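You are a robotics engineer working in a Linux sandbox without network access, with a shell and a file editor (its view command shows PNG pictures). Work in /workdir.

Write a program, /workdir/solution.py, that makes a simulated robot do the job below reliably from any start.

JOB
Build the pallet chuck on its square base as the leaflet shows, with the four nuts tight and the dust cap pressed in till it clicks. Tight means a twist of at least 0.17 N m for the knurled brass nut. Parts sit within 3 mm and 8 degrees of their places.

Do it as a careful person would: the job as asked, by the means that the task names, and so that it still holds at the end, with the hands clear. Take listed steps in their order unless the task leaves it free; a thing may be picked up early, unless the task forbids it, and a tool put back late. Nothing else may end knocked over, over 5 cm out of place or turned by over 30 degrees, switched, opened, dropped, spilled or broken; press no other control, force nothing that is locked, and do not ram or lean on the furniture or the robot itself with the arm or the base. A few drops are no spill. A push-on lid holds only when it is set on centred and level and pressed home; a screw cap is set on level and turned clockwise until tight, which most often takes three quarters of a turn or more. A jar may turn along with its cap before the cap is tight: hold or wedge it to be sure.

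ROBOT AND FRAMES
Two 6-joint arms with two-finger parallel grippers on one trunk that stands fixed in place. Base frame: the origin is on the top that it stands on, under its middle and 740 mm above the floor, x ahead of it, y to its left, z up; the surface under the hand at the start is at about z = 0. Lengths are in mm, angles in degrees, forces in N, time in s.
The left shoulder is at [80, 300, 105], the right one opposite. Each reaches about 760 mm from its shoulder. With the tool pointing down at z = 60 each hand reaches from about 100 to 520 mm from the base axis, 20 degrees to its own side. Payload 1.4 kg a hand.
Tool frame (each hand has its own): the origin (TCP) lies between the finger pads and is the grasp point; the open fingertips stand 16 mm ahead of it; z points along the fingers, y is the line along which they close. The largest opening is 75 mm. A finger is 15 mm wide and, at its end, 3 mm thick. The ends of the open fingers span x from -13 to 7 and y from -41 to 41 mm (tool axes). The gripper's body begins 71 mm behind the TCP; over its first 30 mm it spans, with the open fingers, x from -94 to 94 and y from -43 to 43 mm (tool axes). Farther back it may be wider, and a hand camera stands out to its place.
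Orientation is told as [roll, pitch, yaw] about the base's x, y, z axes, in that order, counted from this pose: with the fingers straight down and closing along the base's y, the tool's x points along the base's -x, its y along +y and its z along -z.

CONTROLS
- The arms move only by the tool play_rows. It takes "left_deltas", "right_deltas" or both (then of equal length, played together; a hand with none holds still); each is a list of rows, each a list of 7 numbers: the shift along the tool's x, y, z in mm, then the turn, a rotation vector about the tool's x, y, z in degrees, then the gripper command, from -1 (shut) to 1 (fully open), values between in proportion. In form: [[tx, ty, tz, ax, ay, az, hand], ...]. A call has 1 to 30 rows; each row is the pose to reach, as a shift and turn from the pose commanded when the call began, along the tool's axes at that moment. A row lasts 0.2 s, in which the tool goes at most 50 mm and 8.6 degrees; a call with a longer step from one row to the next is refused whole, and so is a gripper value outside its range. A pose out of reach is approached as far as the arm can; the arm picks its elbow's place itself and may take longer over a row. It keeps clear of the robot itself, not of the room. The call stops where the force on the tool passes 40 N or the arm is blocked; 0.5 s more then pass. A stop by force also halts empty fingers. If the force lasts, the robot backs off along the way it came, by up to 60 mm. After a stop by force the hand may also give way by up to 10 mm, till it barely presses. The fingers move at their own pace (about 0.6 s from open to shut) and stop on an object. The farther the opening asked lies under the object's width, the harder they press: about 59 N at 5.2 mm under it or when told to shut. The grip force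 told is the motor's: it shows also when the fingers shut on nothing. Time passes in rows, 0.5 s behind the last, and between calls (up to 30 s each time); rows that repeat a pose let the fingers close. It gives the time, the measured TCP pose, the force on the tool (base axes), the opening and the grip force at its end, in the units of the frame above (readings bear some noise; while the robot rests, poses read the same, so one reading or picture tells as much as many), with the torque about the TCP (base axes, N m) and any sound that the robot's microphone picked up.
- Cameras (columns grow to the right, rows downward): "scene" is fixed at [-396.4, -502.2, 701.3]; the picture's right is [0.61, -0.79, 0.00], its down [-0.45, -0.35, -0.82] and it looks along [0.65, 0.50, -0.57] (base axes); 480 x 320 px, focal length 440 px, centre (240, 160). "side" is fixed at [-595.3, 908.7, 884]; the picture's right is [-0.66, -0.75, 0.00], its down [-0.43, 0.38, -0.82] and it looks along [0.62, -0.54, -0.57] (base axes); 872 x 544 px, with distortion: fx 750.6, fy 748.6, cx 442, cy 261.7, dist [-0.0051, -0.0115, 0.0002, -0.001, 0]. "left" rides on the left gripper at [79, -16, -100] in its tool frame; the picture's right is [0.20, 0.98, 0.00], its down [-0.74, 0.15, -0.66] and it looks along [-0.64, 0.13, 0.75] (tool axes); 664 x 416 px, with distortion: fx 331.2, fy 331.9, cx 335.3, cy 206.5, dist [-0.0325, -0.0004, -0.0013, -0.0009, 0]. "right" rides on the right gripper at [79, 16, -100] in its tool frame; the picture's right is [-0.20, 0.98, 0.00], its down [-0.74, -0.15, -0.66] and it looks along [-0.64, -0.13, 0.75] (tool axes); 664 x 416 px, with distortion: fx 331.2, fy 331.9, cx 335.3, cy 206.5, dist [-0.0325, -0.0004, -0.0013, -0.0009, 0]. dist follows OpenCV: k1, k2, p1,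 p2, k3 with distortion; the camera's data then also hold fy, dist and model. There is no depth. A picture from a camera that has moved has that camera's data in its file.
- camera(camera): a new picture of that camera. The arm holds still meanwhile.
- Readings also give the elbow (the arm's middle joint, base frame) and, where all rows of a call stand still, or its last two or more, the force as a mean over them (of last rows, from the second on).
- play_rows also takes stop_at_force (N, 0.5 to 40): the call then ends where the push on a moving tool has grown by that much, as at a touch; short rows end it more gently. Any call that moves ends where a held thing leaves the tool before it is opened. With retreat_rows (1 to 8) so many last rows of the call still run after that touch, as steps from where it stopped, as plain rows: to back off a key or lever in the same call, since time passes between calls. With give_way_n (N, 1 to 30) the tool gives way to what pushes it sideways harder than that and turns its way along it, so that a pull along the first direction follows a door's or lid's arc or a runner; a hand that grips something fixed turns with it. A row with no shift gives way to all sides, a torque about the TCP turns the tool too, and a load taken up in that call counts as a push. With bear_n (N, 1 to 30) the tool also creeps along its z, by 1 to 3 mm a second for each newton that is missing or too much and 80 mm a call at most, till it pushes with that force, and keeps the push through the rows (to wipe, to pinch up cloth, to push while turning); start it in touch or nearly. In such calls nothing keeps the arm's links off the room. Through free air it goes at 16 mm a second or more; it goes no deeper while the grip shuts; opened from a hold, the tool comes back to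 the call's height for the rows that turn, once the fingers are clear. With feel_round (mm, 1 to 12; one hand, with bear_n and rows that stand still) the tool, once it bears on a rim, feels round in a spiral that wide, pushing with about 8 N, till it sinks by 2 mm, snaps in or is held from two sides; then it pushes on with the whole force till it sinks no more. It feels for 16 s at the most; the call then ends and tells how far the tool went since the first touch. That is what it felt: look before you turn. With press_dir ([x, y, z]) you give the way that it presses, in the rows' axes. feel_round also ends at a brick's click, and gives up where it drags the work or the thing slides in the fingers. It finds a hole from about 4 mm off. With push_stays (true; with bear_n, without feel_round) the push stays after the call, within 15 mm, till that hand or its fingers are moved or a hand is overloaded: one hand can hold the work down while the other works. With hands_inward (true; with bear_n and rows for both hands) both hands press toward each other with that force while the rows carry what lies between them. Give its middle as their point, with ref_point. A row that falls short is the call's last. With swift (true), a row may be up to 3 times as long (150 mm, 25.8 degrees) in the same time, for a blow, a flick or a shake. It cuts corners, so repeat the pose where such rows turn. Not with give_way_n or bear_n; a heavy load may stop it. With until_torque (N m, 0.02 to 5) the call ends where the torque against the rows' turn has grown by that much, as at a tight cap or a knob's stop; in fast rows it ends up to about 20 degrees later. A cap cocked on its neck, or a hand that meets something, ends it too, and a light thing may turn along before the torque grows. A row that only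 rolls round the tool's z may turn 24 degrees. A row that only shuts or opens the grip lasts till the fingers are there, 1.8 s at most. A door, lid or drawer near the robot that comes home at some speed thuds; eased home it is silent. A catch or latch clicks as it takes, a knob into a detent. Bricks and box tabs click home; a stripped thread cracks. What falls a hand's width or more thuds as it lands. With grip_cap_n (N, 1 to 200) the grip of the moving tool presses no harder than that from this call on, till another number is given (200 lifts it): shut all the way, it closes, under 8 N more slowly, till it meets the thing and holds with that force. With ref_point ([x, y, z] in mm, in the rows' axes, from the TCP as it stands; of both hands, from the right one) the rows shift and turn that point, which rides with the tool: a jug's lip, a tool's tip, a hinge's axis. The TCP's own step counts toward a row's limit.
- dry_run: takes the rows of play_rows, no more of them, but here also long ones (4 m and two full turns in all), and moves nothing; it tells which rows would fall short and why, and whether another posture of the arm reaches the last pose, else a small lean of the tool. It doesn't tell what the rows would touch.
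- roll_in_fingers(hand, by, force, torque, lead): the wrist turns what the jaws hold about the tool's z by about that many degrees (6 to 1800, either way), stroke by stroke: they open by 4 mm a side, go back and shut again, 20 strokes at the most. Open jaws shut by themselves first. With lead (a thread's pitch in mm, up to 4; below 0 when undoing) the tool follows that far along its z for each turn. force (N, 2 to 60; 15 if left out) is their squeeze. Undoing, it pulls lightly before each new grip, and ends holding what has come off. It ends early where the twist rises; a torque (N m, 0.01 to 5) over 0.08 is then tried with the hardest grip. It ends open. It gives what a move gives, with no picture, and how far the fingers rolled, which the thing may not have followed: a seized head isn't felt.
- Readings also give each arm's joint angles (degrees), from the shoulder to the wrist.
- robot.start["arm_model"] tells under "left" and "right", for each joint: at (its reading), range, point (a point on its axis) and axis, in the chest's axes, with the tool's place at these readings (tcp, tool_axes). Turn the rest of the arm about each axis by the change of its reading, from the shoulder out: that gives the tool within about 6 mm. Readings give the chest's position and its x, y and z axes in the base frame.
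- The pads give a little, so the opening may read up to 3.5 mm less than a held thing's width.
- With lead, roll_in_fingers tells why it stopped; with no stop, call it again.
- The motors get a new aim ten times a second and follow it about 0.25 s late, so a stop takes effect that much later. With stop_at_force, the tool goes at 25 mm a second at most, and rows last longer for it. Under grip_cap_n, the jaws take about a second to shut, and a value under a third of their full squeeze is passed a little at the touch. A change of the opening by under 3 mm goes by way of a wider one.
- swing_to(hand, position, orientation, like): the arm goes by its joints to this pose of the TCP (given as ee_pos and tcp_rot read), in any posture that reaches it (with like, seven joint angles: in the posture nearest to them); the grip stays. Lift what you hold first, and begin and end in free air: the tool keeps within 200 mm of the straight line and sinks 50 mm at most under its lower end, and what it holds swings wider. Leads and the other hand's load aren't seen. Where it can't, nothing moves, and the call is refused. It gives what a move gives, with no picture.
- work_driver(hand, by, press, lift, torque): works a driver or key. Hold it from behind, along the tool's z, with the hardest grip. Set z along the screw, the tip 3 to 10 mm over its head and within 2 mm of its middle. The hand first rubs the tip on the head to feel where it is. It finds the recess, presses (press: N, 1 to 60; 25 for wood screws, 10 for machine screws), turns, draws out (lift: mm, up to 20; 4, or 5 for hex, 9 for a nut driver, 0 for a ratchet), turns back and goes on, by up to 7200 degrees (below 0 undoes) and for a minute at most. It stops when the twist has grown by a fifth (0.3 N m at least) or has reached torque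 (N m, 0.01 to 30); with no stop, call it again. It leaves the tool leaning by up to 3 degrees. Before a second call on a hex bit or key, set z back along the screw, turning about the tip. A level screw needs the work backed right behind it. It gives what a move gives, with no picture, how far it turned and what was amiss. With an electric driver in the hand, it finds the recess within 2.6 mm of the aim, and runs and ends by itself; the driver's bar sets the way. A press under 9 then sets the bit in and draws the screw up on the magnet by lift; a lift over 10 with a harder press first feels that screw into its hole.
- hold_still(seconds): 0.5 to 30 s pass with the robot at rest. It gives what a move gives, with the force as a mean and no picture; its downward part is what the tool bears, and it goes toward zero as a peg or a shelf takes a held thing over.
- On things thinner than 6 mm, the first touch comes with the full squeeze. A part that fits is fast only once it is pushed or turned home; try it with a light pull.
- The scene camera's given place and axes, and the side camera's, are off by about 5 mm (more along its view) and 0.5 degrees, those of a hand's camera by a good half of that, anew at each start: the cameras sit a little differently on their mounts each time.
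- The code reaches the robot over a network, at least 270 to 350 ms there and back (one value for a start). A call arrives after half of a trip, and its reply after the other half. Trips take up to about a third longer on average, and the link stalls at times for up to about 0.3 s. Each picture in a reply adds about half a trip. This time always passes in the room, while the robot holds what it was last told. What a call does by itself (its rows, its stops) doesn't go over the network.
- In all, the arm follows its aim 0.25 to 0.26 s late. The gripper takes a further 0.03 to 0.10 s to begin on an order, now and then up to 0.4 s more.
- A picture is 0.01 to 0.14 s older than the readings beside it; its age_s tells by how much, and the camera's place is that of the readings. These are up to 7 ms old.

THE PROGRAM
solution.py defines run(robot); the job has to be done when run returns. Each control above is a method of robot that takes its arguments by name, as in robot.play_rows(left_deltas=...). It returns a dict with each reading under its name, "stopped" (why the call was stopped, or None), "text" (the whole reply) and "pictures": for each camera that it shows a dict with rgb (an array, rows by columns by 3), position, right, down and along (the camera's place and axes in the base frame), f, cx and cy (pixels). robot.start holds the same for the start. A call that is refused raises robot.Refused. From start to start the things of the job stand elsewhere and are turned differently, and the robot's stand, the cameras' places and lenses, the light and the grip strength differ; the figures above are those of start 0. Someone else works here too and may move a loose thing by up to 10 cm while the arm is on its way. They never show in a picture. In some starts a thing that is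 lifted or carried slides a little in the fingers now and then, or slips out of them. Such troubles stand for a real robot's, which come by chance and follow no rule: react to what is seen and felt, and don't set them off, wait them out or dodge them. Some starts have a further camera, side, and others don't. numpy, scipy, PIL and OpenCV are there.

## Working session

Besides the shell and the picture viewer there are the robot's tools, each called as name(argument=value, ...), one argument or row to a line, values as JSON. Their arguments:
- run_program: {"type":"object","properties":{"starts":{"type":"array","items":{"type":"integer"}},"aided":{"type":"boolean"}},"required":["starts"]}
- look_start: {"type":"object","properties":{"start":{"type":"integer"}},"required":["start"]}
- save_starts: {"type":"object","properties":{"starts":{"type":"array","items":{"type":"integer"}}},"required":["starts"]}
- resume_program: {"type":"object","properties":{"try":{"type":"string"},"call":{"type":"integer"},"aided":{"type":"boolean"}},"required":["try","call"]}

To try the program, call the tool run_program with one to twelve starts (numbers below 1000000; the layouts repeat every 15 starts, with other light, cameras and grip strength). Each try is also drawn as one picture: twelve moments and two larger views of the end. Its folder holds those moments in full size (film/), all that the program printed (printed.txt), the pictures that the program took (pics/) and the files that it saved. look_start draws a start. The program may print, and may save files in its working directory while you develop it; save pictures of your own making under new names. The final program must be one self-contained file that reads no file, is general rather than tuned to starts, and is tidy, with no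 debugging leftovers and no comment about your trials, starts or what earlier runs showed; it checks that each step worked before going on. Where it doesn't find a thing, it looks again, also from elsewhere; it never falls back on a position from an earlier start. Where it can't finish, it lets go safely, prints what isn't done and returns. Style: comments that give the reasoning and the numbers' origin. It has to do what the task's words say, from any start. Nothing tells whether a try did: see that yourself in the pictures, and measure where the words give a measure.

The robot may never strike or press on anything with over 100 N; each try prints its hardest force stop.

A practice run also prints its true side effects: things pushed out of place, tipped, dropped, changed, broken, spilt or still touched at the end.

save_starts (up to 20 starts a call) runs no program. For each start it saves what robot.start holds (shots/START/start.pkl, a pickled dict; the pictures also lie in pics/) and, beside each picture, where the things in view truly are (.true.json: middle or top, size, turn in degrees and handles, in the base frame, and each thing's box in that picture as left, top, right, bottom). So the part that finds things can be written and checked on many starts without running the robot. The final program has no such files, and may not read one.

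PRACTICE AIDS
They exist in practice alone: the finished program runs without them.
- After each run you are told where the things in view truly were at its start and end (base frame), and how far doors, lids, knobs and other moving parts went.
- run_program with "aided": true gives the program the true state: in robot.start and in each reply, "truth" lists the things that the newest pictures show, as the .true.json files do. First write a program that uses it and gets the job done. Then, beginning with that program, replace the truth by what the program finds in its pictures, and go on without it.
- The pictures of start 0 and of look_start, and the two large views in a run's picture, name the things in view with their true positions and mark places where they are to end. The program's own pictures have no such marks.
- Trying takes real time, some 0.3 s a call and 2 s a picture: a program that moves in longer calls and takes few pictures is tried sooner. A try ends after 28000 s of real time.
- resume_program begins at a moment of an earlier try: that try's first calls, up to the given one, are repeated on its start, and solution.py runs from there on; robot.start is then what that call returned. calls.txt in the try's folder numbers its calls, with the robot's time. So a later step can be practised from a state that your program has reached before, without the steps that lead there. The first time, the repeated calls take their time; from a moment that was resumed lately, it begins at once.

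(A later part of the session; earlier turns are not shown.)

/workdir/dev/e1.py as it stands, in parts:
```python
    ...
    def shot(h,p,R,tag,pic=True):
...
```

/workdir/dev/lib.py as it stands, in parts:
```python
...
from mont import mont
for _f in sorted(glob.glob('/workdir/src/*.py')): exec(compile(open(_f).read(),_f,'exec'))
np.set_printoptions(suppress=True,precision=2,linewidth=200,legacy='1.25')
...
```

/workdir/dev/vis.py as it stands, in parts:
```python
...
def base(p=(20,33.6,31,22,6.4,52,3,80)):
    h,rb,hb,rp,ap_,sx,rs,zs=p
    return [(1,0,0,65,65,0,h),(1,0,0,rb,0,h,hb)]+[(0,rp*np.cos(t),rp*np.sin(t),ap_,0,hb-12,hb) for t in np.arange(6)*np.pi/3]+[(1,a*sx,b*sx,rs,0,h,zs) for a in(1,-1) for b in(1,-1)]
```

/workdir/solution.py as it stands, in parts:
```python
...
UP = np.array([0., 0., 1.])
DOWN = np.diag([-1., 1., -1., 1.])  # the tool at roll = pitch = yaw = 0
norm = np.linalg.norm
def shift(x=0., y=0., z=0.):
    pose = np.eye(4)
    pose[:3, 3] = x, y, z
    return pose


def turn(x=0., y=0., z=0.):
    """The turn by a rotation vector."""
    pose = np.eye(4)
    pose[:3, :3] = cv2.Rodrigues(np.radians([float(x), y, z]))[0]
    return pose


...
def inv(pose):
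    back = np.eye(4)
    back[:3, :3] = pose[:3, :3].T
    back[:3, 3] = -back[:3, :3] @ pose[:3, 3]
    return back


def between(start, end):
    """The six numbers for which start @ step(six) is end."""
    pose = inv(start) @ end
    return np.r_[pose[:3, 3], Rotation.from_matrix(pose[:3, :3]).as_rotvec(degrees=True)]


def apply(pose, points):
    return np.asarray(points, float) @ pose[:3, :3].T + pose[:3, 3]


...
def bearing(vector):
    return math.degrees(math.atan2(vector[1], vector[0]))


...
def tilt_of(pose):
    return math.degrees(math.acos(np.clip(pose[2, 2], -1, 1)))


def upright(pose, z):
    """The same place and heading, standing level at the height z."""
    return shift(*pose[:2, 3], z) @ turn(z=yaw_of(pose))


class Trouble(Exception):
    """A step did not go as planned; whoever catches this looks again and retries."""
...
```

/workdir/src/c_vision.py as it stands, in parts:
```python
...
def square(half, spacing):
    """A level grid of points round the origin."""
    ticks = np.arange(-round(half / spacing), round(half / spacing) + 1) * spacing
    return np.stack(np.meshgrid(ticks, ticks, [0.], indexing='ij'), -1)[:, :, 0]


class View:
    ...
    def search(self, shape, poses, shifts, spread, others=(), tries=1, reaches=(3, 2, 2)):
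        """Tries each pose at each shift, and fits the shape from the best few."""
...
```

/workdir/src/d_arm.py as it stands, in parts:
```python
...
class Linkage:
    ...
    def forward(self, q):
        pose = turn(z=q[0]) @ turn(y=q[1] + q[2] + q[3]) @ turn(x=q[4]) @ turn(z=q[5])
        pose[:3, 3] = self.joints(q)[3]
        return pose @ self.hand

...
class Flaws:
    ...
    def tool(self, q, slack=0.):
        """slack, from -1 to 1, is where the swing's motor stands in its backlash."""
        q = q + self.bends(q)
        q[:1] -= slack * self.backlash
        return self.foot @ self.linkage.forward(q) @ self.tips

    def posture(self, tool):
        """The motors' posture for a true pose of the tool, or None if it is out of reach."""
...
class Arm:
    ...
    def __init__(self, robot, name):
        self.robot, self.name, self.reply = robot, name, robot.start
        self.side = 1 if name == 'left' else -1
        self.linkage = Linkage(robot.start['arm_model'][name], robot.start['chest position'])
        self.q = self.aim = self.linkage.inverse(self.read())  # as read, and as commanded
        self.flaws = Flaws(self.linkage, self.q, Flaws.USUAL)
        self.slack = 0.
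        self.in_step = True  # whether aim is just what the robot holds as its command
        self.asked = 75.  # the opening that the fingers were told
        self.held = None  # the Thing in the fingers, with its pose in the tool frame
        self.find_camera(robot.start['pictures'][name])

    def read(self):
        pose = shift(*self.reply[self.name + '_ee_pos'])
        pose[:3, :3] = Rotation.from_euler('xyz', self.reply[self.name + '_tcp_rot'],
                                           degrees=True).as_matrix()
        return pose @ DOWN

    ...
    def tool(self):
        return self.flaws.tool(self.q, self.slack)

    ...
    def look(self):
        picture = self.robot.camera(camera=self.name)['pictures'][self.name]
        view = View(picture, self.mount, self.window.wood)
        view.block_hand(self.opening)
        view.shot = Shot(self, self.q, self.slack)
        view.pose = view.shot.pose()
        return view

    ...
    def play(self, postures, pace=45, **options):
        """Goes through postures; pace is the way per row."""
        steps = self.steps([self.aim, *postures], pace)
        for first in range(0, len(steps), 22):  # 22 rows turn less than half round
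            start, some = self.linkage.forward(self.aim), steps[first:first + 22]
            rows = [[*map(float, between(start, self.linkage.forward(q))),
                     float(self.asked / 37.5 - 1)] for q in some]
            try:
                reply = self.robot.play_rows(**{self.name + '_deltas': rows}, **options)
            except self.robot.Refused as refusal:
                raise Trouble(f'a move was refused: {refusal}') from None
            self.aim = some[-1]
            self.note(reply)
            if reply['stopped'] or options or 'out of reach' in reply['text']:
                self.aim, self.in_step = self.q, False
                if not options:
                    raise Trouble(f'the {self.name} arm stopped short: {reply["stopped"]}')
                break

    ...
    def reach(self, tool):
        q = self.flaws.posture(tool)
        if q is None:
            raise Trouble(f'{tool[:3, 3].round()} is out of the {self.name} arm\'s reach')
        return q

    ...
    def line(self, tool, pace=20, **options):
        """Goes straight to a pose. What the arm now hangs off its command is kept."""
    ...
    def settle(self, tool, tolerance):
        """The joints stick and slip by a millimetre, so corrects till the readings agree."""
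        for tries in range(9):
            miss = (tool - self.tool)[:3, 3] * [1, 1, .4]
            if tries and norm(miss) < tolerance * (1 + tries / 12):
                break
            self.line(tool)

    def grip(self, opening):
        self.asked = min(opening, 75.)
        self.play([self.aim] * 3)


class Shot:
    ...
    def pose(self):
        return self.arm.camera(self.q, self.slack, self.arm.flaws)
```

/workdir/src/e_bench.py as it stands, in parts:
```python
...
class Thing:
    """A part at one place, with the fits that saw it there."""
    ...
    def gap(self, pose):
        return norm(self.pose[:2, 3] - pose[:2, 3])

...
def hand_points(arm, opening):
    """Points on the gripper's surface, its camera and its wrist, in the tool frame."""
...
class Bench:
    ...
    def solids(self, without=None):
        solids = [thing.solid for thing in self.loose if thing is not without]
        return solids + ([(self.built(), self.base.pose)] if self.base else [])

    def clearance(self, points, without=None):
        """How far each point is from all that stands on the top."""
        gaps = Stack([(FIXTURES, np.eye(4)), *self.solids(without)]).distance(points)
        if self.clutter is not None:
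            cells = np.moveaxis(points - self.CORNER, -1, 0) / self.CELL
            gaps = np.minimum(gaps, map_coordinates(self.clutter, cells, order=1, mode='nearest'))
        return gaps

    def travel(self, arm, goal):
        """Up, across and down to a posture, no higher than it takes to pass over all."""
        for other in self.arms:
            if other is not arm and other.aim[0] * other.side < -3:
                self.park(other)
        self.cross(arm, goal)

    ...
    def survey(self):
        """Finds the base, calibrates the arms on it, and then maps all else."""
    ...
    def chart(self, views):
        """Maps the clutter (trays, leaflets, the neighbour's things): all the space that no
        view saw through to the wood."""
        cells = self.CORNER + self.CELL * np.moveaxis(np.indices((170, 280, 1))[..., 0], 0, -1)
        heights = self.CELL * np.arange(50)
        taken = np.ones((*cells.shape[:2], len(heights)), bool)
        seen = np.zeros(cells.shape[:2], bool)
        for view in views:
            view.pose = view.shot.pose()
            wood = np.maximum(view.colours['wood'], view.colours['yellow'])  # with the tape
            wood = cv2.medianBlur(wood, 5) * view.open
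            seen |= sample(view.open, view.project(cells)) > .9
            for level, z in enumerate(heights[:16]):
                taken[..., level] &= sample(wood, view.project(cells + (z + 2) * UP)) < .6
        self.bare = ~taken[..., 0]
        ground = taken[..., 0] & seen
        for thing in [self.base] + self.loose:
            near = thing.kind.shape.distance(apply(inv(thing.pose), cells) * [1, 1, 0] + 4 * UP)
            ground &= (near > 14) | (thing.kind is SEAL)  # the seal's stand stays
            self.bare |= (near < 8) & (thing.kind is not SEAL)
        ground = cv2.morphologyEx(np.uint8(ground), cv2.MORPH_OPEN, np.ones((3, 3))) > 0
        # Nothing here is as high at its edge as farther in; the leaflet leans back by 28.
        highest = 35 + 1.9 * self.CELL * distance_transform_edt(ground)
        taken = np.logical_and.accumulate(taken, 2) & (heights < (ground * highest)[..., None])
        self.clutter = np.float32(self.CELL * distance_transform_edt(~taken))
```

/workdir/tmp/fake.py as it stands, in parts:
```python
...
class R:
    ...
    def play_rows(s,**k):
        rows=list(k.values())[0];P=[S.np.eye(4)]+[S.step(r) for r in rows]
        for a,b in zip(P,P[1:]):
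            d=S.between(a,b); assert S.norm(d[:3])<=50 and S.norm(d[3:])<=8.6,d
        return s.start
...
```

View /workdir/tmp/m.png

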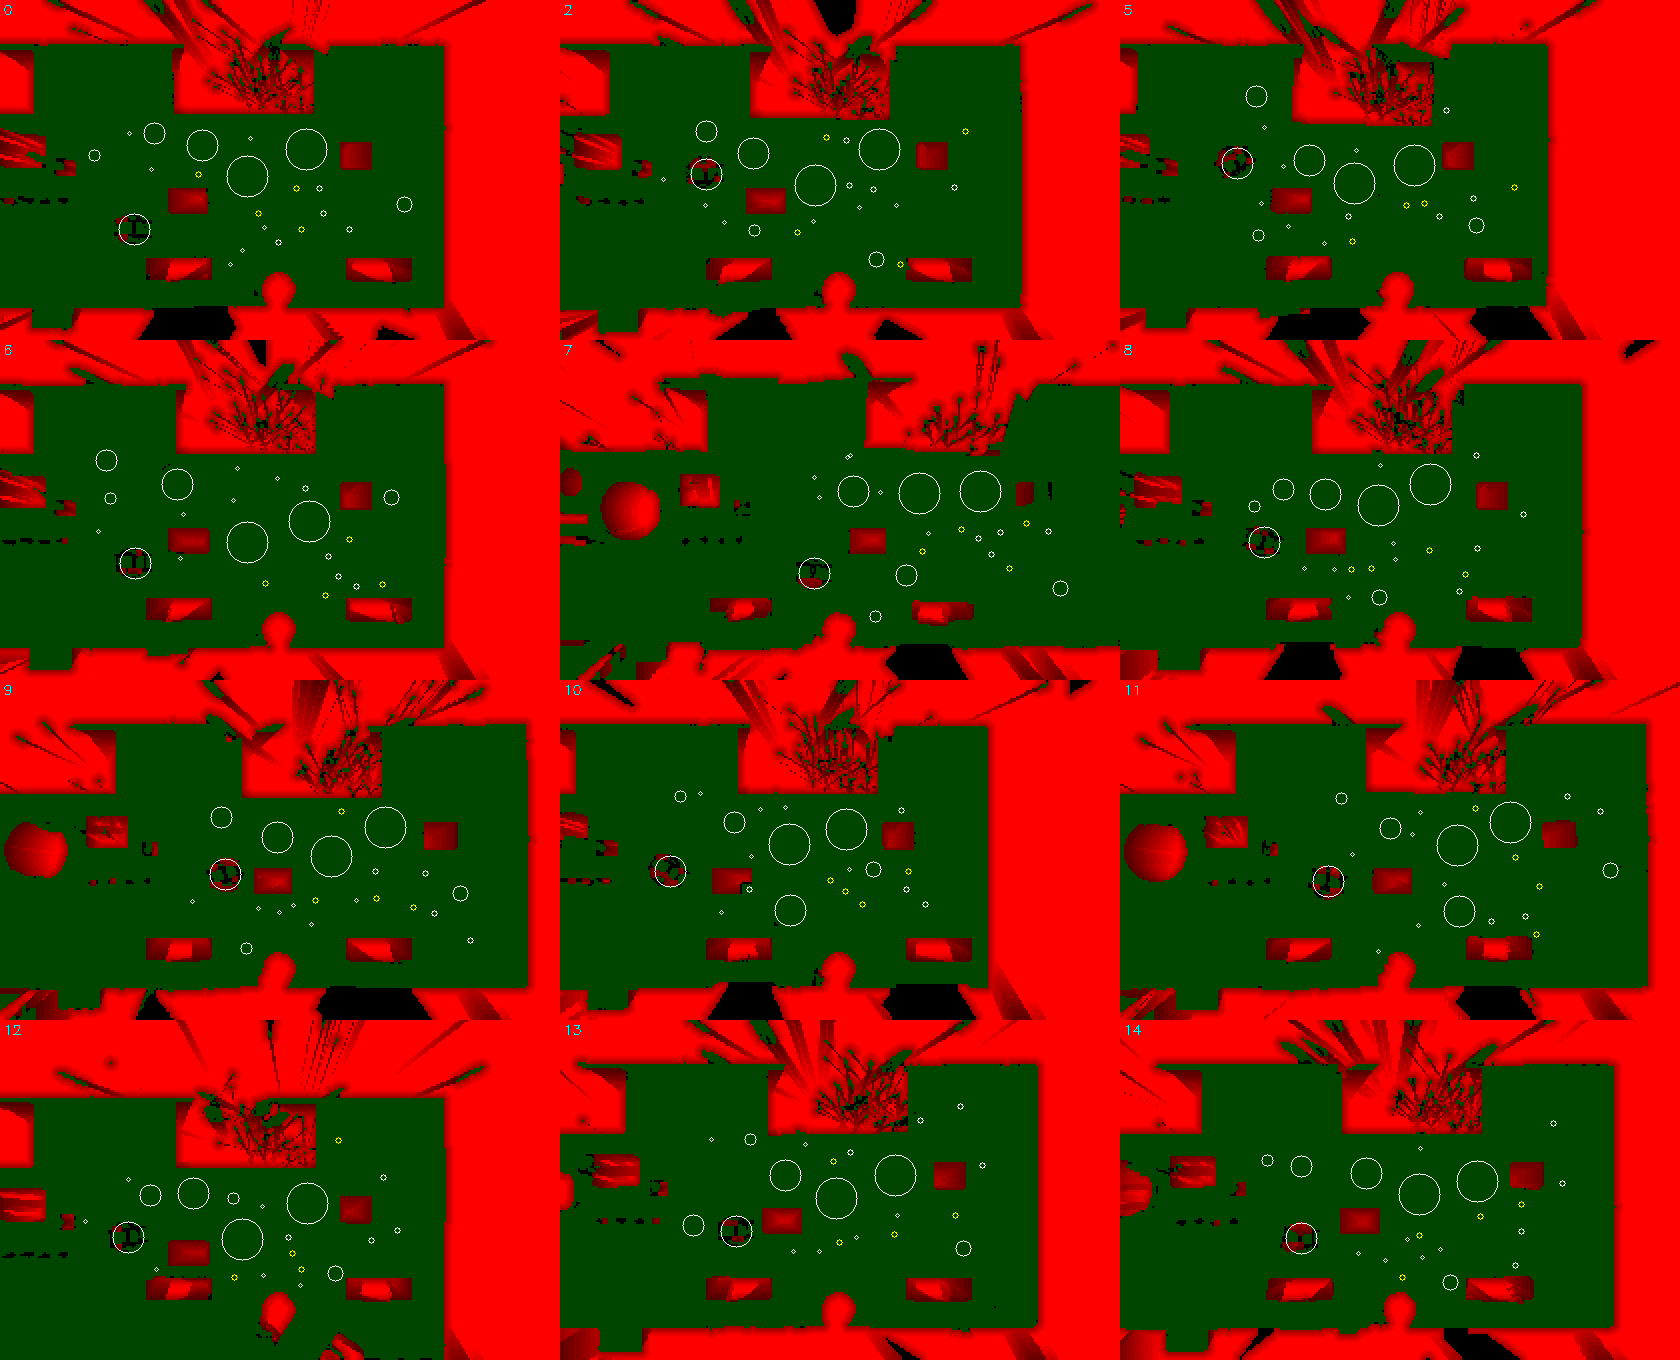

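```bash
cd /workdir && python - <<'E'
p='/workdir/src/e_bench.py';s=open(p).read()
s=s.replace("""            wood = np.maximum(view.colours['wood'], view.colours['yellow'])  # with the tape
            wood = cv2.medianBlur(wood, 5) * view.open
""","""            # The opening drops the small brown spots in the leaflet's drawings.
            wood = cv2.morphologyEx(cv2.medianBlur(view.colours['wood'], 5), cv2.MORPH_OPEN,
                                    np.ones((9, 9))) * view.open
""")
s=s.replace("""        ground = cv2.morphologyEx(np.uint8(ground), cv2.MORPH_OPEN, np.ones((3, 3))) > 0
""","""        ground = cv2.morphologyEx(np.uint8(ground), cv2.MORPH_OPEN, np.ones((3, 3)))
        tops = self.CELL * np.logical_and.accumulate(taken, 2).sum(2) * ground
        tops = cv2.morphologyEx(np.float32(tops), cv2.MORPH_CLOSE, np.ones((5, 5)))
""")
s=s.replace("""        highest = 35 + 1.9 * self.CELL * distance_transform_edt(ground)
        taken = np.logical_and.accumulate(taken, 2) & (heights < (ground * highest)[..., None])
        self.clutter = np.float32(self.CELL * distance_transform_edt(~taken))
""","""        tops = np.minimum(tops, 25 + 1.9 * self.CELL * distance_transform_edt(tops))
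        self.clutter = np.float32(self.CELL * distance_transform_edt(heights >= tops[..., None]))
""")
s=s.replace("""            ground &= (near > 14) | (thing.kind is SEAL)  # the seal's stand stays
            self.bare |= (near < 8) & (thing.kind is not SEAL)
""","""            ground &= near > 14
            self.bare |= (near < 8) & (thing.kind is not SEAL)  # the seal's stand stays
""")
open(p,'w').write(s)
p='/workdir/src/d_arm.py';s=open(p).read()
s=s.replace("""    def grip(self, opening):
        self.asked = min(opening, 75.)
        self.play([self.aim] * 3)
""","""    def grip(self, opening, force=200):
        self.asked, self.force = min(opening, 75.), force
        self.play([self.aim] * 3)
""")
s=s.replace("""        self.asked = 75.  # the opening that the fingers were told
""","""        self.asked, self.force = 75., 200  # the opening and the squeeze that the fingers are told
""")
s=s.replace("""                reply = self.robot.play_rows(**{self.name + '_deltas': rows}, **options)
""","""                reply = self.robot.play_rows(**{self.name + '_deltas': rows},
                                             grip_cap_n=self.force, **options)
""")
open(p,'w').write(s)
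E
cat > src/f_job.py <<'E'
# ----------------------------------------------------------------------------------- job

PAD = shift(1, 0, 8)  # the middle of the fingertips' pads, in the tool frame

# A step of the leaflet. seats: the parts' poses on the base. entry: the height at which a
# part first meets what guides it. The fingers close on `width`, with their pads at `height`
# above the part's underside and `rim` beside its axis, and squeeze with `force`.
Step = namedtuple('Step', 'kind seats entry width height rim force')
STEPS = (
    Step(SEAL, [shift(z=22)], 32, 14.3, 4.5, 41.7, 30),
    Step(SPRING, [shift(*xy, 22) for xy in POCKETS], 32, 12, 20.5, 0, 30),
    Step(BARREL, [shift(z=26)], 32, 14.5, 27, 41.7, 200),
    Step(PISTON, [shift(z=47)], 60, 28, 19.5, 0, 200),
    Step(CAGE, [shift(z=56.3)], 72, 40, 12.5, 0, 40),
    Step(COVER, [shift(z=60)], 81, 58, 19, 0, 200),
    Step(NUT, [shift(*xy, 70) for xy in STUDS], 81, 22, 10, 0, 30),
    Step(KEY, [turn(z=90 * i) @ shift(45, 0, 63) for i in range(4)], 70, 12, 20, 0, 40),
    Step(CAP, [shift(z=77)], 85, 22, 19.5, 0, 40))


class Job(Bench):
    """Picks the parts and puts them in their places."""

    @staticmethod
    def holds(step):
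        """The ways to hold a part: (tool's pose in the part's frame, width, cost)."""
        for tilt in (0, 8, 16, 24, 32, 38):
            for yaw in range(0, step.kind.period or 1, 90 if step.kind is KEY else 15):
                for rim in {step.rim, -step.rim}:
                    yield (turn(z=yaw) @ shift(0, rim, step.height) @ turn(y=-tilt) @ DOWN
                           @ inv(PAD), 20 if step.kind is KEY and yaw else step.width,
                           (tilt / 12) ** 2)

    def strain(self, arm, tool, rise, body, without):
        """What speaks against a pose of the tool that is come to from above."""
        low, high = (arm.flaws.posture(shift(z=z) @ tool) for z in (0, rise))
        if low is None or high is None:
            return math.inf
        margin = min(arm.linkage.margin(q) for q in (low, high))
        points = apply(tool, body)
        gaps = self.clearance(points, without)
        tips = body[:, 2] > -15
        gaps[~tips] = np.minimum(gaps, points[:, 2])[~tips] - 6
        return (max(0, 8 - margin) ** 2 / 4 + max(0, 4 - gaps.min()) ** 2 / 2
                + (low[5] / 90) ** 2 + (norm(tool[:2, 3] - arm.linkage.foot[:2]) / 450) ** 2)

    def plan(self, step, things, goals, rise):
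        """The best (cost, arm, thing, its turn, hold, width, goal's index, its turn)."""
        turns = [turn(z=yaw) for yaw in range(0, 360, step.kind.period or 15)]
        plans = []
        for arm in self.arms:
            for hold, width, cost in self.holds(step):
                wide, narrow = (hand_points(arm, width + spare) for spare in (14, 4))
                take = min(((self.strain(arm, thing.pose @ same @ hold, 30, wide, thing), thing, same)
                            for thing in things for same in turns), key=lambda way: way[0])
                put = min(((self.strain(arm, goal @ same @ hold, rise, narrow, take[1]), i, same)
                           for i, goal in enumerate(goals) for same in turns),
                          key=lambda way: way[0])
                plans.append((cost + take[0] + put[0], arm, *take[1:], hold, width, *put[1:]))
        return min(plans, key=lambda plan: plan[0])

    def pick(self, step, arm, thing, hold, width):
        kind, others = thing.kind, self.solids(thing)
        arm.asked = min(75, width + 14)
        self.travel(arm, arm.reach(shift(z=30) @ thing.pose @ hold))
        for rise in (14, 0, 0):
            view = arm.look()
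            fit = view.search(kind.shape, [thing.pose], square(5 if rise else 1.5, .5),
                              (3, 3, .7, .3, .3, 5 if kind.period else .01), others)
            trace('pick', view, [(kind.shape, fit.pose)], fit, between(thing.pose, fit.pose))  # dev
            if fit.score < .35:
                raise Trouble(f'the {kind.name} is not where it was')
            thing.pose = upright(fit.pose, fit.pose[2, 3])
            arm.settle(shift(z=rise) @ thing.pose @ hold, 1 if rise else .5)
        thing.pose = inv(arm.tool) @ thing.pose
        arm.grip(0, step.force)
        say('grip', arm.opening, arm.reply[arm.name + '_grasp_force'], state(arm))  # dev
        if abs(arm.opening - width) > 5:
            raise Trouble(f'the fingers missed the {kind.name}')
        self.loose.remove(thing)
        arm.held = Thing(kind, thing.pose)
        arm.line(shift(z=28) @ arm.tool, 10)
        say('lift', arm.opening, state(arm))  # dev
        self.see_held(arm, arm.look())

    def see_held(self, arm, view):
        kind = arm.held.kind
        prior = arm.tool @ arm.held.pose
        fit = view.fit(kind.shape, prior, (.7, .7, .3, 1, 1, 1 if kind.period else .01))
        trace('held', view, [(kind.shape, fit.pose)], fit, between(prior, fit.pose))  # dev
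        arm.held.pose = inv(arm.tool) @ fit.pose

    def see_base(self, arm, view):
        others = [(arm.held.kind.shape, arm.tool @ arm.held.pose)] if arm.held else []
        built = self.built()
        fit = view.search(built, [upright(self.base.pose, 0)], square(4, .5),
                          (3, 3, 2, .3, .3, 2), others)
        trace('base', view, [(built, fit.pose)] + others, fit, between(self.base.pose, fit.pose))  # dev
        if fit.score > .4 and fit.shown > .15:
            self.base.pose = fit.pose

    def insert(self, step, arm, seat, width):
        def goal(z):
            return self.base.pose @ shift(z=z - seat[2, 3]) @ seat @ inv(arm.held.pose)

        def off():
            return between(self.base.pose @ seat, arm.tool @ arm.held.pose)

        top = max(step.entry, 81 if step.kind in (SEAL, BARREL) else 0)
        self.travel(arm, arm.reach(goal(top + 10)))
        for z in [top + 6] * (top > step.entry) + [step.entry + 8, step.entry + 3, step.entry + 2]:
            view = arm.look()
            self.see_held(arm, view)
            self.see_base(arm, view)
            arm.settle(goal(z), .3 if z < step.entry + 4 else .8)
            say('above', off(), state(arm))  # dev
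        bottom = step.entry - 1 if step.kind is SEAL else seat[2, 3]
        z = step.entry + 2
        while z > bottom - 2:
            z = max(z - 2.5, bottom - 2)
            arm.line(goal(z), 3)
            say('down', z, off(), state(arm))  # dev
            if off()[2] + seat[2, 3] > z + 2.5:
                break
        view = arm.look()
        self.see_held(arm, view)
        self.see_base(arm, view)
        say('end', off())  # dev
        arm.line(shift(z=.5) @ arm.tool)
        arm.grip(width + 5)
        held, arm.held = arm.held, None
        arm.line(shift(z=20) @ arm.tool, 8)
        view = arm.look()
        self.see_base(arm, view)
        fit = view.fit(held.kind.shape, self.base.pose @ seat, (2, 2, 3, 3, 3, 3), self.solids())
        trace('done', view, [(held.kind.shape, fit.pose)], fit, between(self.base.pose @ seat, fit.pose))  # dev
        self.fitted.append(Thing(held.kind, seat))

    def build(self):
        for step in STEPS[:5]:
            seats = [seat for seat in step.seats if not any(
                thing.kind is step.kind and thing.gap(seat) < 5 for thing in self.fitted)]
            while seats:
                checkpoint(self)  # dev
                things = [thing for thing in self.loose if thing.kind is step.kind]
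                cost, arm, thing, same, hold, width, i, alike = self.plan(
                    step, things, [self.base.pose @ seat for seat in seats],
                    max(step.entry, 81 if step.kind in (SEAL, BARREL) else 0) + 10 - seats[0][2, 3])
                say('PLAN', step.kind.name, cost, arm.name, thing.pose[:2, 3], 180 - tilt_of(hold))  # dev
                seat = seats.pop(i) @ alike
                if cost > 50:
                    continue
                thing.pose = thing.pose @ same
                self.pick(step, arm, thing, hold, width)
                self.insert(step, arm, seat, width)


def run(robot):
    job = Job(robot)
    job.survey()
    job.build()
E
cat > dev/tail.py <<'E'


# ---- development hooks
import pickle, os, time, traceback, io, sys
np.set_printoptions(suppress=True, precision=1, linewidth=200, legacy='1.25')
_T0 = time.time(); _N = [0, 0]; _LOG = open('log.txt', 'w'); _R = []
def say(*a):
    print(f'{_N[0]}', *[f'{x:.2f}' if isinstance(x, (float, np.floating)) else ' '.join(str(x).split()) if isinstance(x, np.ndarray) else x for x in a], file=_LOG, flush=True)
def state(arm):
    lag = (arm.linkage.forward(arm.q) - arm.linkage.forward(arm.aim))[:3, 3]
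    return ' '.join(f'lag{lag} F{np.array(arm.reply[arm.name + "_wrist_force"]).round()} w{arm.opening}'.split())
def trace(tag, v, items, fit=None, *more):
    say(tag, *((fit.score, fit.shown) if fit else ()), *more)
    _N[1] += 1
    os.makedirs('tr', exist_ok=True)
    v2 = dict(pose=v.pose, focal=v.focal, centre=v.centre, distortion=v.distortion, open=np.packbits(v.open > .5), png=cv2.imencode('.png', v.rgb)[1] if getattr(v, 'saved', None) is None else v.saved)
    name = f'tr/{_N[0]:04d}_{_N[1]:04d}_{tag}.pkl'
    if getattr(v, 'saved', None) is None: v.saved = name
    arm = v.shot.arm
    _dump((v2, items, dict(arm=arm.name, tool=arm.tool, opening=arm.opening, wood=arm.window.wood)), name)
class _P(pickle.Pickler):
    def persistent_id(self, o):
        if isinstance(o, _Proxy): return 'robot'
        if isinstance(o, type) and globals().get(o.__name__) is o and o.__module__ == __name__: return 'c' + o.__name__
        for i, k in enumerate(KINDS):
            if o is k: return f'k{i}'
            if o is k.shape: return f's{i}'
class _U(pickle.Unpickler):
    def persistent_load(self, p):
        return _R[0] if p == 'robot' else globals()[p[1:]] if p[0] == 'c' else KINDS[int(p[1:])] if p[0] == 'k' else KINDS[int(p[1:])].shape
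def _dump(o, name):
    with open(name, 'wb') as f: _P(f).dump(o)
def checkpoint(job):
    for a in job.arms:
        for k in ('rgb', 'light', 'grain', 'colours'): a.window.__dict__.pop(k, None)
    c = job.clutter; job.clutter = np.uint8((c == 0).sum(2))
    _dump(job, f'state_{_N[0]}.pkl'); job.clutter = c
    say('CHECKPOINT real', round(time.time() - _T0), 'sim', round(_R[0].time))
class _Proxy:
    def __init__(self, r): self.r = r; self.start = r.start; self.Refused = r.Refused; self.time = 0; self.txt = open('texts.txt', 'w')
    def __getattr__(self, k):
        def call(**kw):
            try: rep = getattr(self.r, k)(**kw)
            except self.Refused as e:
                say('REFUSED', k, e); raise
            _N[0] += 1; self.time = rep.get('time', self.time)
            extra = [l for l in rep['text'].split('\n') if not l.startswith(('left_', 'right_', 'chest', 'time'))]
            print(_N[0], k, {a: b for a, b in kw.items() if 'deltas' not in a}, extra, file=self.txt, flush=True)
            if rep.get('stopped') or 'sound' in rep['text']: say('  !!', k, extra)
            return rep
        return call
_run = run
def run(robot):
    robot = _Proxy(robot); _R.append(robot)
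    try:
        if RESUME:
            job = _U(io.BytesIO(__import__('zlib').decompress(__import__('base64').b64decode(RESUME[1])))).load(); _N[0] = RESUME[0]
            job.clutter = np.float32(job.CELL * distance_transform_edt(np.arange(50) >= job.clutter[..., None]))
            (globals().get('experiment') or Job.build)(job)
        elif 'experiment' in globals():
            job = Job(robot); job.survey(); checkpoint(job); experiment(job)
        else: _run(robot)
    except Exception:
        say(traceback.format_exc()); print(traceback.format_exc()[-300:])
    say('END real', round(time.time() - _T0), 'sim', round(robot.time))
E
cat > dev/build.py <<'E'
"""python dev/build.py [final] [exp=FILE] [resume=runs/X/state_N.pkl]"""
import sys,glob,zlib,base64,re
a=dict((x.split('=')+[1])[:2] for x in sys.argv[1:])
s='\n\n\n'.join(open(f).read().strip('\n') for f in sorted(glob.glob('/workdir/src/*.py')))+'\n'
if 'final' in a: s=''.join(l for l in s.splitlines(True) if not l.rstrip().endswith('# dev'))
else:
    s+=open('/workdir/dev/tail.py').read()
    s+='RESUME = '+(repr((int(re.findall(r'state_(\d+)',a['resume'])[0]),base64.b64encode(zlib.compress(open(a['resume'],'rb').read())))) if 'resume' in a else 'None')+'\n'
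    if 'exp' in a: s+=open(a['exp']).read()
compile(s,'solution.py','exec');open('/workdir/solution.py','w').write(s);print(len(s.splitlines()),'lines',len(s),'bytes')
E
cat > tmp/x1.py <<'E'
def experiment(job):
    arm = job.arms[0]
    cells = job.CORNER + job.CELL * np.moveaxis(np.indices((170, 280, 1))[..., 0], 0, -1)
    ok = job.bare & (abs(norm(cells - arm.linkage.foot, axis=2) - 330) < 40) & (cells[..., 0] > 200) & (cells[..., 1] < 450)
    c = cells[ok]; p = c[np.argmax(job.clearance(c + 3 * UP))]
    T = shift(*p) @ turn(z=bearing(p - arm.linkage.foot)) @ DOWN
    arm.asked = 20; job.travel(arm, arm.reach(shift(z=30) @ T)); arm.settle(shift(z=22) @ T, .4)
    trim = arm.aim - arm.reach(shift(z=22) @ T)
    for z in [*range(21, 7, -1), *range(9, 20, 2)]:
        arm.play([arm.reach(shift(z=z) @ T) + trim] * 3); say('touch', z, arm.tool[:3, 3] - p, state(arm))
    arm.line(shift(z=50) @ T)
    job.build()
E
python dev/build.py exp=tmp/x1.py
```

```text
1252 lines 62593 bytes
```

run_program(
  starts=[0,6],
  aided=true,
)

```text
start 0: the program ran to its end; ended at 199 s after 98 calls; force stops 1, the hardest at 41 N; side effects: pc seal rest is still touched; picture: runs/007_start0/film.png
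truly, at the start (base frame, mm): square chuck base middle [332.0, 98.0, 41.0], turned -91.0 degrees; yellow die spring middle [188.0, 47.0, 13.0], turned -55.0 degrees; yellow die spring middle [77.0, 147.0, 13.0], turned -102.0 degrees; yellow die spring middle [117.0, 111.0, 13.0], turned -55.0 degrees; yellow die spring middle [359.0, 386.0, 13.0], turned -73.0 degrees; yellow die spring middle [470.0, 451.0, 13.0], turned -109.0 degrees; yellow die spring middle [455.0, 87.0, 13.0], turned -1.0 degrees; red seal middle [181.0, 436.0, 14.0], turned -92.0 degrees; chuck barrel middle [433.0, 233.0, 17.0], turned -95.0 degrees; steel piston middle [468.0, 378.0, 13.0], turned -98.0 degrees; brass ball cage middle [402.0, 556.0, 9.0], turned -68.0 degrees; teal chuck cover middle [422.0, -79.0, 13.0], turned -96.0 degrees; steel key block middle [144.0, 4.0, 14.0], turned 21.0 degrees; steel key block middle [229.0, -130.0, 14.0], turned -128.0 degrees; steel key block middle [181.0, -208.0, 14.0], turned 63.0 degrees; steel key block middle [305.0, -119.0, 14.0], turned 90.0 degrees
truly, at the end (base frame, mm): square chuck base middle [332.0, 98.0, 41.0], turned -91.0 degrees; yellow die spring middle [188.0, 47.0, 13.0], turned -55.0 degrees; yellow die spring middle [77.0, 147.0, 13.0], turned -102.0 degrees; yellow die spring middle [117.0, 111.0, 13.0], turned -55.0 degrees; yellow die spring middle [359.0, 386.0, 13.0], turned -73.0 degrees; yellow die spring middle [470.0, 451.0, 13.0], turned -109.0 degrees; red seal middle [181.0, 436.0, 14.0], turned -93.0 degrees; chuck barrel middle [433.0, 233.0, 17.0], turned -95.0 degrees; steel piston middle [468.0, 378.0, 13.0], turned -98.0 degrees; brass ball cage middle [402.0, 556.0, 9.0], turned -68.0 degrees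; teal chuck cover middle [422.0, -79.0, 13.0], turned -96.0 degrees; steel key block middle [144.0, 4.0, 14.0], turned 21.0 degrees; steel key block middle [229.0, -130.0, 14.0], turned -128.0 degrees; steel key block middle [181.0, -208.0, 14.0], turned 63.0 degrees; steel key block middle [305.0, -119.0, 14.0], turned 90.0 degrees; knurled brass nut middle [230.0, 65.0, 7.0], turned 89.0 degrees
ne 663, in play
    raise Trouble(f'the {self.name} arm stopped short: {reply["stopped"]}')
<run_path>.Trouble: the left arm stopped short: stopped in row 2 (left hand): the force on the tool passed its limit at 41 N (the readings are from after the stop); the commanded pose is now the measured one

start 6: the program ran to its end; ended at 805 s after 564 calls; force stops 0; side effects: none; picture: runs/007_start6/film.png
truly, at the start (base frame, mm): square chuck base middle [262.0, 91.0, 41.0], turned 10.0 degrees; yellow die spring middle [295.0, 544.0, 13.0], turned -172.0 degrees; yellow die spring middle [388.0, 140.0, 13.0], turned -101.0 degrees; yellow die spring middle [485.0, 127.0, 13.0], turned 132.0 degrees; yellow die spring middle [455.0, 7.0, 13.0], turned 139.0 degrees; yellow die spring middle [347.0, 290.0, 13.0], turned -7.0 degrees; yellow die spring middle [214.0, 299.0, 13.0], turned 121.0 degrees; red seal middle [199.0, 434.0, 14.0], turned -91.0 degrees; chuck barrel middle [438.0, 309.0, 17.0], turned 154.0 degrees; steel piston middle [507.0, 522.0, 13.0], turned -24.0 degrees; brass ball cage middle [396.0, 510.0, 9.0], turned -75.0 degrees; teal chuck cover middle [325.0, -87.0, 13.0], turned -102.0 degrees; steel key block middle [220.0, -147.0, 14.0], turned 74.0 degrees; steel key block middle [424.0, -75.0, 14.0], turned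 -91.0 degrees; steel key block middle [131.0, -229.0, 14.0], turned 133.0 degrees; steel key block middle [160.0, -176.0, 14.0], turned 34.0 degrees
truly, at the end (base frame, mm): square chuck base middle [263.0, 90.0, 41.0], turned 10.0 degrees; yellow die spring middle [239.0, 93.0, 35.0], turned 107.0 degrees; yellow die spring middle [263.0, 108.0, 38.0], turned -158.0 degrees; yellow die spring middle [283.0, 101.0, 35.0], turned 179.0 degrees; yellow die spring middle [270.0, 82.0, 39.0], turned 132.0 degrees; yellow die spring middle [247.0, 114.0, 35.0], turned -44.0 degrees; yellow die spring middle [254.0, 76.0, 35.0], turned 44.0 degrees; red seal middle [262.0, 97.0, 24.0], turned -169.0 degrees; chuck barrel middle [261.0, 97.0, 43.0], turned 123.0 degrees; steel piston middle [261.0, 98.0, 62.0], turned -108.0 degrees; brass ball cage middle [261.0, 98.0, 68.0], turned -142.0 degrees; teal chuck cover middle [325.0, -87.0, 13.0], turned -102.0 degrees; steel key block middle [220.0, -147.0, 14.0], turned 74.0 degrees; steel key block middle [424.0, -75.0, 14.0], turned -91.0 degrees; steel key block middle [131.0, -229.0, 14.0], turned 133.0 degrees; steel key block middle [160.0, -176.0, 14.0], turned 34.0 degrees
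```

```bash
cd /workdir; cat runs/007_start0/log.txt | head -50; echo; sed -n '22,110p' runs/007_start6/log.txt; tail -1 runs/007_start6/log.txt
```

```text
54 CHECKPOINT real 145 sim 107
58 touch 21 [-0.6 -0.2 19.8] lag[0.6 0.8 0.7] F[-2. -0. 0.] w20.6
59 touch 20 [-0.7 -0.2 19.2] lag[0.4 1. 1.1] F[-1. 1. 0.] w20.6
60 touch 19 [-0.5 -0.2 18.6] lag[0.7 0.7 1.5] F[-1. -0. -0.] w20.6
61 touch 18 [-0.7 -0.3 17.7] lag[0.5 0.6 1.6] F[-1. 1. 1.] w20.6
62 touch 17 [-1.3 -0.7 16.9] lag[0. 0.2 1.8] F[-1. 0. 1.] w20.6
63 touch 16 [-1.3 -0.7 16.9] lag[-0.1 0.4 2.8] F[-0. 0. 2.] w20.6
64 touch 15 [-1.2 -0.6 16.8] lag[0. 0.4 3.7] F[0. 0. 1.] w20.6
65 touch 14 [-1.1 -0.6 16.7] lag[0.1 0.4 4.6] F[ 1. -0. 3.] w20.6
66 touch 13 [-1.1 -0.6 16.7] lag[0.1 0.4 5.6] F[ 0. -0. 4.] w20.6
67 touch 12 [-1. -0.7 16.6] lag[0.3 0.1 6.5] F[0. 2. 5.] w20.6
68 touch 11 [-1.1 -0.6 16.6] lag[0.2 0.4 7.5] F[1. 1. 5.] w20.6
69 touch 10 [-1. -0.6 16.5] lag[0.3 0.3 8.4] F[2. 0. 7.] w20.6
70 touch 9 [-1. -0.7 16.4] lag[0.4 0.1 9.3] F[1. 1. 6.] w20.6
71 touch 8 [-1. -0.7 16.4] lag[ 0.4 0.1 10.3] F[1. 1. 8.] w20.6
72 touch 9 [-1.1 -0.6 16.4] lag[0.2 0.4 9.3] F[0. 2. 7.] w20.6
73 touch 11 [-1. -0.7 16.5] lag[0.4 0.1 7.4] F[0. 1. 5.] w20.6
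74 touch 13 [-1.1 -0.6 16.7] lag[0.1 0.4 5.6] F[-1. 1. 3.] w20.6
75 touch 15 [-1.2 -0.7 16.7] lag[0. 0.4 3.6] F[-0. -0. 2.] w20.6
76 touch 17 [-1.2 -0.8 16.9] lag[0. 0.2 1.8] F[-1. -0. 2.] w20.6
77 touch 19 [-1.5 -1. 17.1] lag[-0.2 -0.2 -0. ] F[0. 0. 0.] w20.6
78 CHECKPOINT real 185 sim 174
78 PLAN seal 23.63 left [182.6 436.6] 0.00
80 pick 0.77 0.86 [-1. -0.2 -0.3 -0.1 0. 0. ]
83 pick 0.77 0.83 [ 0.1 -0. 0.1 -0.1 0. -0. ]
93 pick 0.72 0.81 [-1.5 -0.3 -2.7 -0.2 0.3 0. ]
98   !! play_rows ["left joints allow a turn about the tool's z of: [120.0, -140.0]", 'stops so far: 1, the hardest at 41 N', 'stopped in row 2 (left hand): the force on the tool passed its limit at 41 N (the readings are from after the stop); the commanded pose is now the measured one']
98 Traceback (most recent call last):
  File "solution.py", line 1235, in run
    job = Job(robot); job.survey(); checkpoint(job); experiment(job)
                                                     ~~~~~~~~~~^^^^^
  File "solution.py", line 1252, in experiment
    job.build()
    ~~~~~~~~~^^
  File "solution.py", line 1167, in build
    self.pick(step, arm, thing, hold, width)
    ~~~~~~~~~^^^^^^^^^^^^^^^^^^^^^^^^^^^^^^^
  File "solution.py", line 1087, in pick
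    arm.settle(shift(z=rise) @ thing.pose @ hold, 1 if rise else .5)
    ~~~~~~~~~~^^^^^^^^^^^^^^^^^^^^^^^^^^^^^^^^^^^^^^^^^^^^^^^^^^^^^^
  File "solution.py", line 715, in settle
    self.line(tool)
    ~~~~~~~~~^^^^^^
  File "solution.py", line 706, in line
    self.play([q + trim for q in way + [self.reach(tool)] * 2 if q is not None],
    ~~~~~~~~~^^^^^^^^^^^^^^^^^^^^^^^^^^^^^^^^^^^^^^^^^^^^^^^^^^^^^^^^^^^^^^^^^^^
              pace, **options)
              ^^^^^^^^^^^^^^^^
  File "solution.py", line 663, in play
    raise Trouble(f'the {self.name} arm stopped short: {reply["stopped"]}')

85 CHECKPOINT real 191 sim 184
85 PLAN seal 23.46 left [199.3 434. ] 0.00
87 pick 0.83 0.88 [-0.1 -0.1 0. 0.1 0. -0. ]
89 pick 0.80 0.87 [0.4 0.2 0. 0. 0.2 0. ]
99 pick 0.78 0.85 [-0.8 -1.1 -2.1 -0.4 0. -0. ]
109 grip 14.30 27.60 lag[ -9.2 -14.9 36.7] F[-1. 0. 36.] w14.3
110 lift 14.30 lag[ -9.9 -15.8 14.2] F[-3. -2. 15.] w14.3
111 held 0.71 0.76 [-0.7 0. -0.3 -0.8 -0.7 -0. ]
113 held 0.80 0.77 [ 0.4 0.2 -0.4 -0.4 -0.2 -0. ]
113 base 0.77 0.57 [0.7 1. 0.3 0.2 0.1 0.2]
115 above [-0.4 0.5 64.1 0. 0.2 -0.1] lag[-2.6 2. -1.9] F[-0. 0. -0.] w14.3
116 held 0.81 0.77 [ 0.2 -0. -0.3 -0.3 -0. 0. ]
116 base 0.77 0.57 [-0.7 0.2 -0.1 0.1 0.1 -0.1]
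119 above [-0.5 -0.2 17.2 0.1 0.2 -0.1] lag[-1.6 0.4 -0.2] F[-1. 0. 0.] w14.3
120 held 0.84 0.77 [ 0.1 -0. -0.2 -0.2 0.1 -0. ]
120 base 0.84 0.57 [-0.5 -0.1 0.2 -0.1 -0. -0.1]
126 above [-0.4 0. 13.3 -0.1 -0. -0.1] lag[-0.8 1. -1. ] F[-0. 0. -1.] w14.3
127 held 0.86 0.77 [ 0. -0. -0.1 0. -0.2 0. ]
127 base 0.88 0.57 [0.1 0.2 0.2 0. 0. 0. ]
129 above [-0.1 0.2 12.5 0. 0.1 0.2] lag[-1. 1. 0.2] F[ 0. 1. -0.] w14.3
130 down 31.50 [ 1.4 0.6 10.5 0.2 -0.3 0.2] lag[-0.2 0.4 1.4] F[ 0. -0. 1.] w14.3
131 down 29.00 [ 1.5 0.1 10.4 0.1 -0.3 0.2] lag[1.1 0. 4.9] F[0. 0. 3.] w14.3
132 held 0.88 0.77 [ 0. 0. -0. -0.1 0. -0. ]
132 base 0.89 0.54 [ 0.3 -0.8 -0.3 -0. -0. 0.1]
132 end [ 0.9 0.6 10.7 0. -0.3 0.1]
136 base 0.86 0.65 [-0.3 1.2 0.2 0.1 -0. -0. ]
136 done 0.92 0.68 [ 0.3 -0.4 -1.1 0.3 -0.6 0.1]
136 CHECKPOINT real 261 sim 249
136 PLAN spring 0.76 left [347.8 290. ] 0.00
138 pick 0.82 1.00 [-0.1 -0.8 0. -0. -0.1 0. ]
140 pick 0.69 1.00 [-0.1 0.6 -0.2 0. -0. 0. ]
146 pick 0.73 1.00 [-0. 0.8 -0.2 0. -0. -0. ]
149 grip 10.80 28.40 lag[-0.3 -0.2 -0.6] F[-0. 0. 0.] w10.8
150 lift 10.80 lag[-1.9 0.4 -1.7] F[ 0. -0. -1.] w10.8
151 held 0.71 0.16 [ 0.5 0.5 0.1 -0. 0.4 0. ]
153 held 0.78 0.14 [-0. 0.2 0. 0.1 -0.1 0. ]
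153 base 0.78 0.72 [ 0.7 -1. -0.3 -0.3 0. 0.1]
155 above [ 0.6 -0.3 17. -0. 0. -0.1] lag[-0.4 0.2 1.2] F[-0. -0. 0.] w10.8
156 held 0.76 0.14 [ 0. 0.1 -0. 0. -0.1 0. ]
156 base 0.78 0.72 [-0.6 -0.2 -0. 0.1 0. -0.2]
161 above [-0.2 0.1 12.8 -0. -0.2 0.1] lag[ 0.2 0.9 -0.8] F[ 0. -1. 0.] w10.8
162 held 0.83 0.14 [ 0. 0.1 0. 0.1 -0.1 0. ]
162 base 0.77 0.71 [-0.1 0.1 0. -0. -0. -0. ]
167 above [-0.4 -0.1 11.8 0.1 0.1 0. ] lag[-1.3 1.1 -1.4] F[ 1. -0. -1.] w10.8
168 down 31.50 [ 0.7 -0.2 11.3 0. -0.1 0. ] lag[-1. 0.4 0.4] F[-0. -1. 0.] w10.8
169 down 29.00 [ 0.5 -0.1 8.4 0. -0.2 0. ] lag[-0.7 0. 1.8] F[ 0. -1. 0.] w10.8
170 down 26.50 [ 0.9 0.3 4.9 -0.2 0.1 -0.2] lag[ 0.5 -0. 2.2] F[ 1. -1. -0.] w10.8
171 down 24.00 [ 0.2 0.6 1. -0.2 -0.1 -0. ] lag[ 0.3 -0.2 1.1] F[ 1. -2. 0.] w10.8
172 down 21.50 [ 0.2 0.6 -0.6 -0.1 -0. -0. ] lag[0.9 0.2 1. ] F[-1. 1. 0.] w10.8
173 down 20.00 [ 0.3 0.1 -0.7 0.3 -0.1 -0.1] lag[ 1.1 -0. 2.3] F[2. 1. 2.] w10.8
174 held 0.48 0.16 [ 0. -0.1 -0. -0. -0.1 0. ]
174 base 0.78 0.68 [-0.1 -0.1 0.2 0. 0.1 0. ]
174 end [ 0.3 0.1 -0.9 0.4 -0.3 -0.1]
178 base 0.78 0.73 [-0.2 -0.2 0. -0.1 -0.1 -0.1]
178 done 0.67 0.74 [-0.7 0.5 0.5 1.5 -0.3 -0.1]
178 CHECKPOINT real 314 sim 304
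178 PLAN spring 0.96 left [296. 543.4] 0.00
180 pick 0.71 1.00 [-0.6 -1.3 0. -0.1 -0. -0. ]
182 pick 0.53 1.00 [ 0.7 1.3 0. 0. -0. -0. ]
185 pick 0.59 1.00 [-0.4 -0.1 0. -0. -0. 0. ]
188 grip 10.90 27.60 lag[-0.6 -0.1 -0.3] F[ 0. -2. 1.] w10.9
189 lift 10.90 lag[-1.2 0. -1.8] F[-1. -2. -3.] w10.9
190 held 0.66 0.16 [ 0.3 -0.3 0. 0.1 0.2 0. ]
192 held 0.71 0.16 [-0.1 0.3 -0. -0. -0.2 -0. ]
192 base 0.79 0.74 [ 1. 0.7 -0.4 -0. -0. 0.2]
198 above [ 0.1 0.9 18.6 0.2 0.2 0.2] lag[-0.3 1.5 0.1] F[-1. 0. -0.] w10.9
199 held 0.57 0.16 [ 0. 0.1 0. 0. -0. 0. ]
199 base 0.79 0.74 [-0.7 -0.5 0.2 0. 0. -0.2]
202 above [-0.3 -0.1 12.7 -0.1 0. -0.1] lag[-0.2 1.3 1.9] F[ 1. 1. -1.] w10.9
203 held 0.63 0.16 [-0.1 0.2 0. 0.1 -0.1 0. ]
203 base 0.79 0.72 [-0. 0. 0.1 0. 0. -0. ]
204 above [ 0.1 -0. 11.7 -0.1 -0.3 -0.1] lag[-0.3 1.1 1.6] F[ 0. -0. 0.] w10.9
205 down 31.50 [ 0.2 -0.2 9.3 -0.1 0.1 -0.1] lag[-0. 1.1 1.4] F[ 1. -0. 0.] w10.9
206 down 29.00 [-0.1 0. 5.7 0.4 -0.1 -0. ] lag[-0.5 0.7 0.2] F[ 2. -1. 0.] w10.9
207 down 26.50 [ 0.1 -0.2 5.3 0.1 -0.1 -0.2] lag[0.2 1.2 1. ] F[ 1. -1. 0.] w10.9
208 down 24.00 [-0. -0.1 2.6 0. 0.3 0.1] lag[0.2 1. 1.6] F[ 0. -0. 1.] w10.9
209 down 21.50 [-0.1 -0. 0.2 -0.1 -0.3 0.1] lag[-0.4 0.8 2.2] F[-1. 1. 1.] w10.9
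210 down 20.00 [-0. -0.1 0.1 -0.1 -0.3 0.1] lag[-0.5 0.8 4.3] F[ 0. -1. 4.] w10.9
211 held 0.48 0.16 [-0.1 0.1 0. 0.1 0.1 -0. ]
211 base 0.78 0.69 [ 0. -0.1 -0.2 -0. -0. 0. ]
211 end [-0.2 0.1 0.2 -0. -0.1 0.1]
215 base 0.78 0.78 [-0.1 0.4 0. 0.1 0. 0. ]
215 done 0.65 0.81 [-0.5 0. 0.5 1.4 -0.1 -0. ]
215 CHECKPOINT real 362 sim 355
215 PLAN spring 1.08 left [387.8 140.1] 0.00
217 pick 0.79 1.00 [-0.3 -0.8 -0. 0.1 -0. 0. ]
219 pick 0.71 1.00 [-0.4 0.4 0. 0.1 -0. -0. ]
224 pick 0.69 1.00 [-0.1 0.5 -0.1 0.1 0. 0. ]
227 grip 11.10 27.10 lag[-0.9 0.4 0. ] F[-1. 1. -0.] w11.1
564 END real 925 sim 804
```

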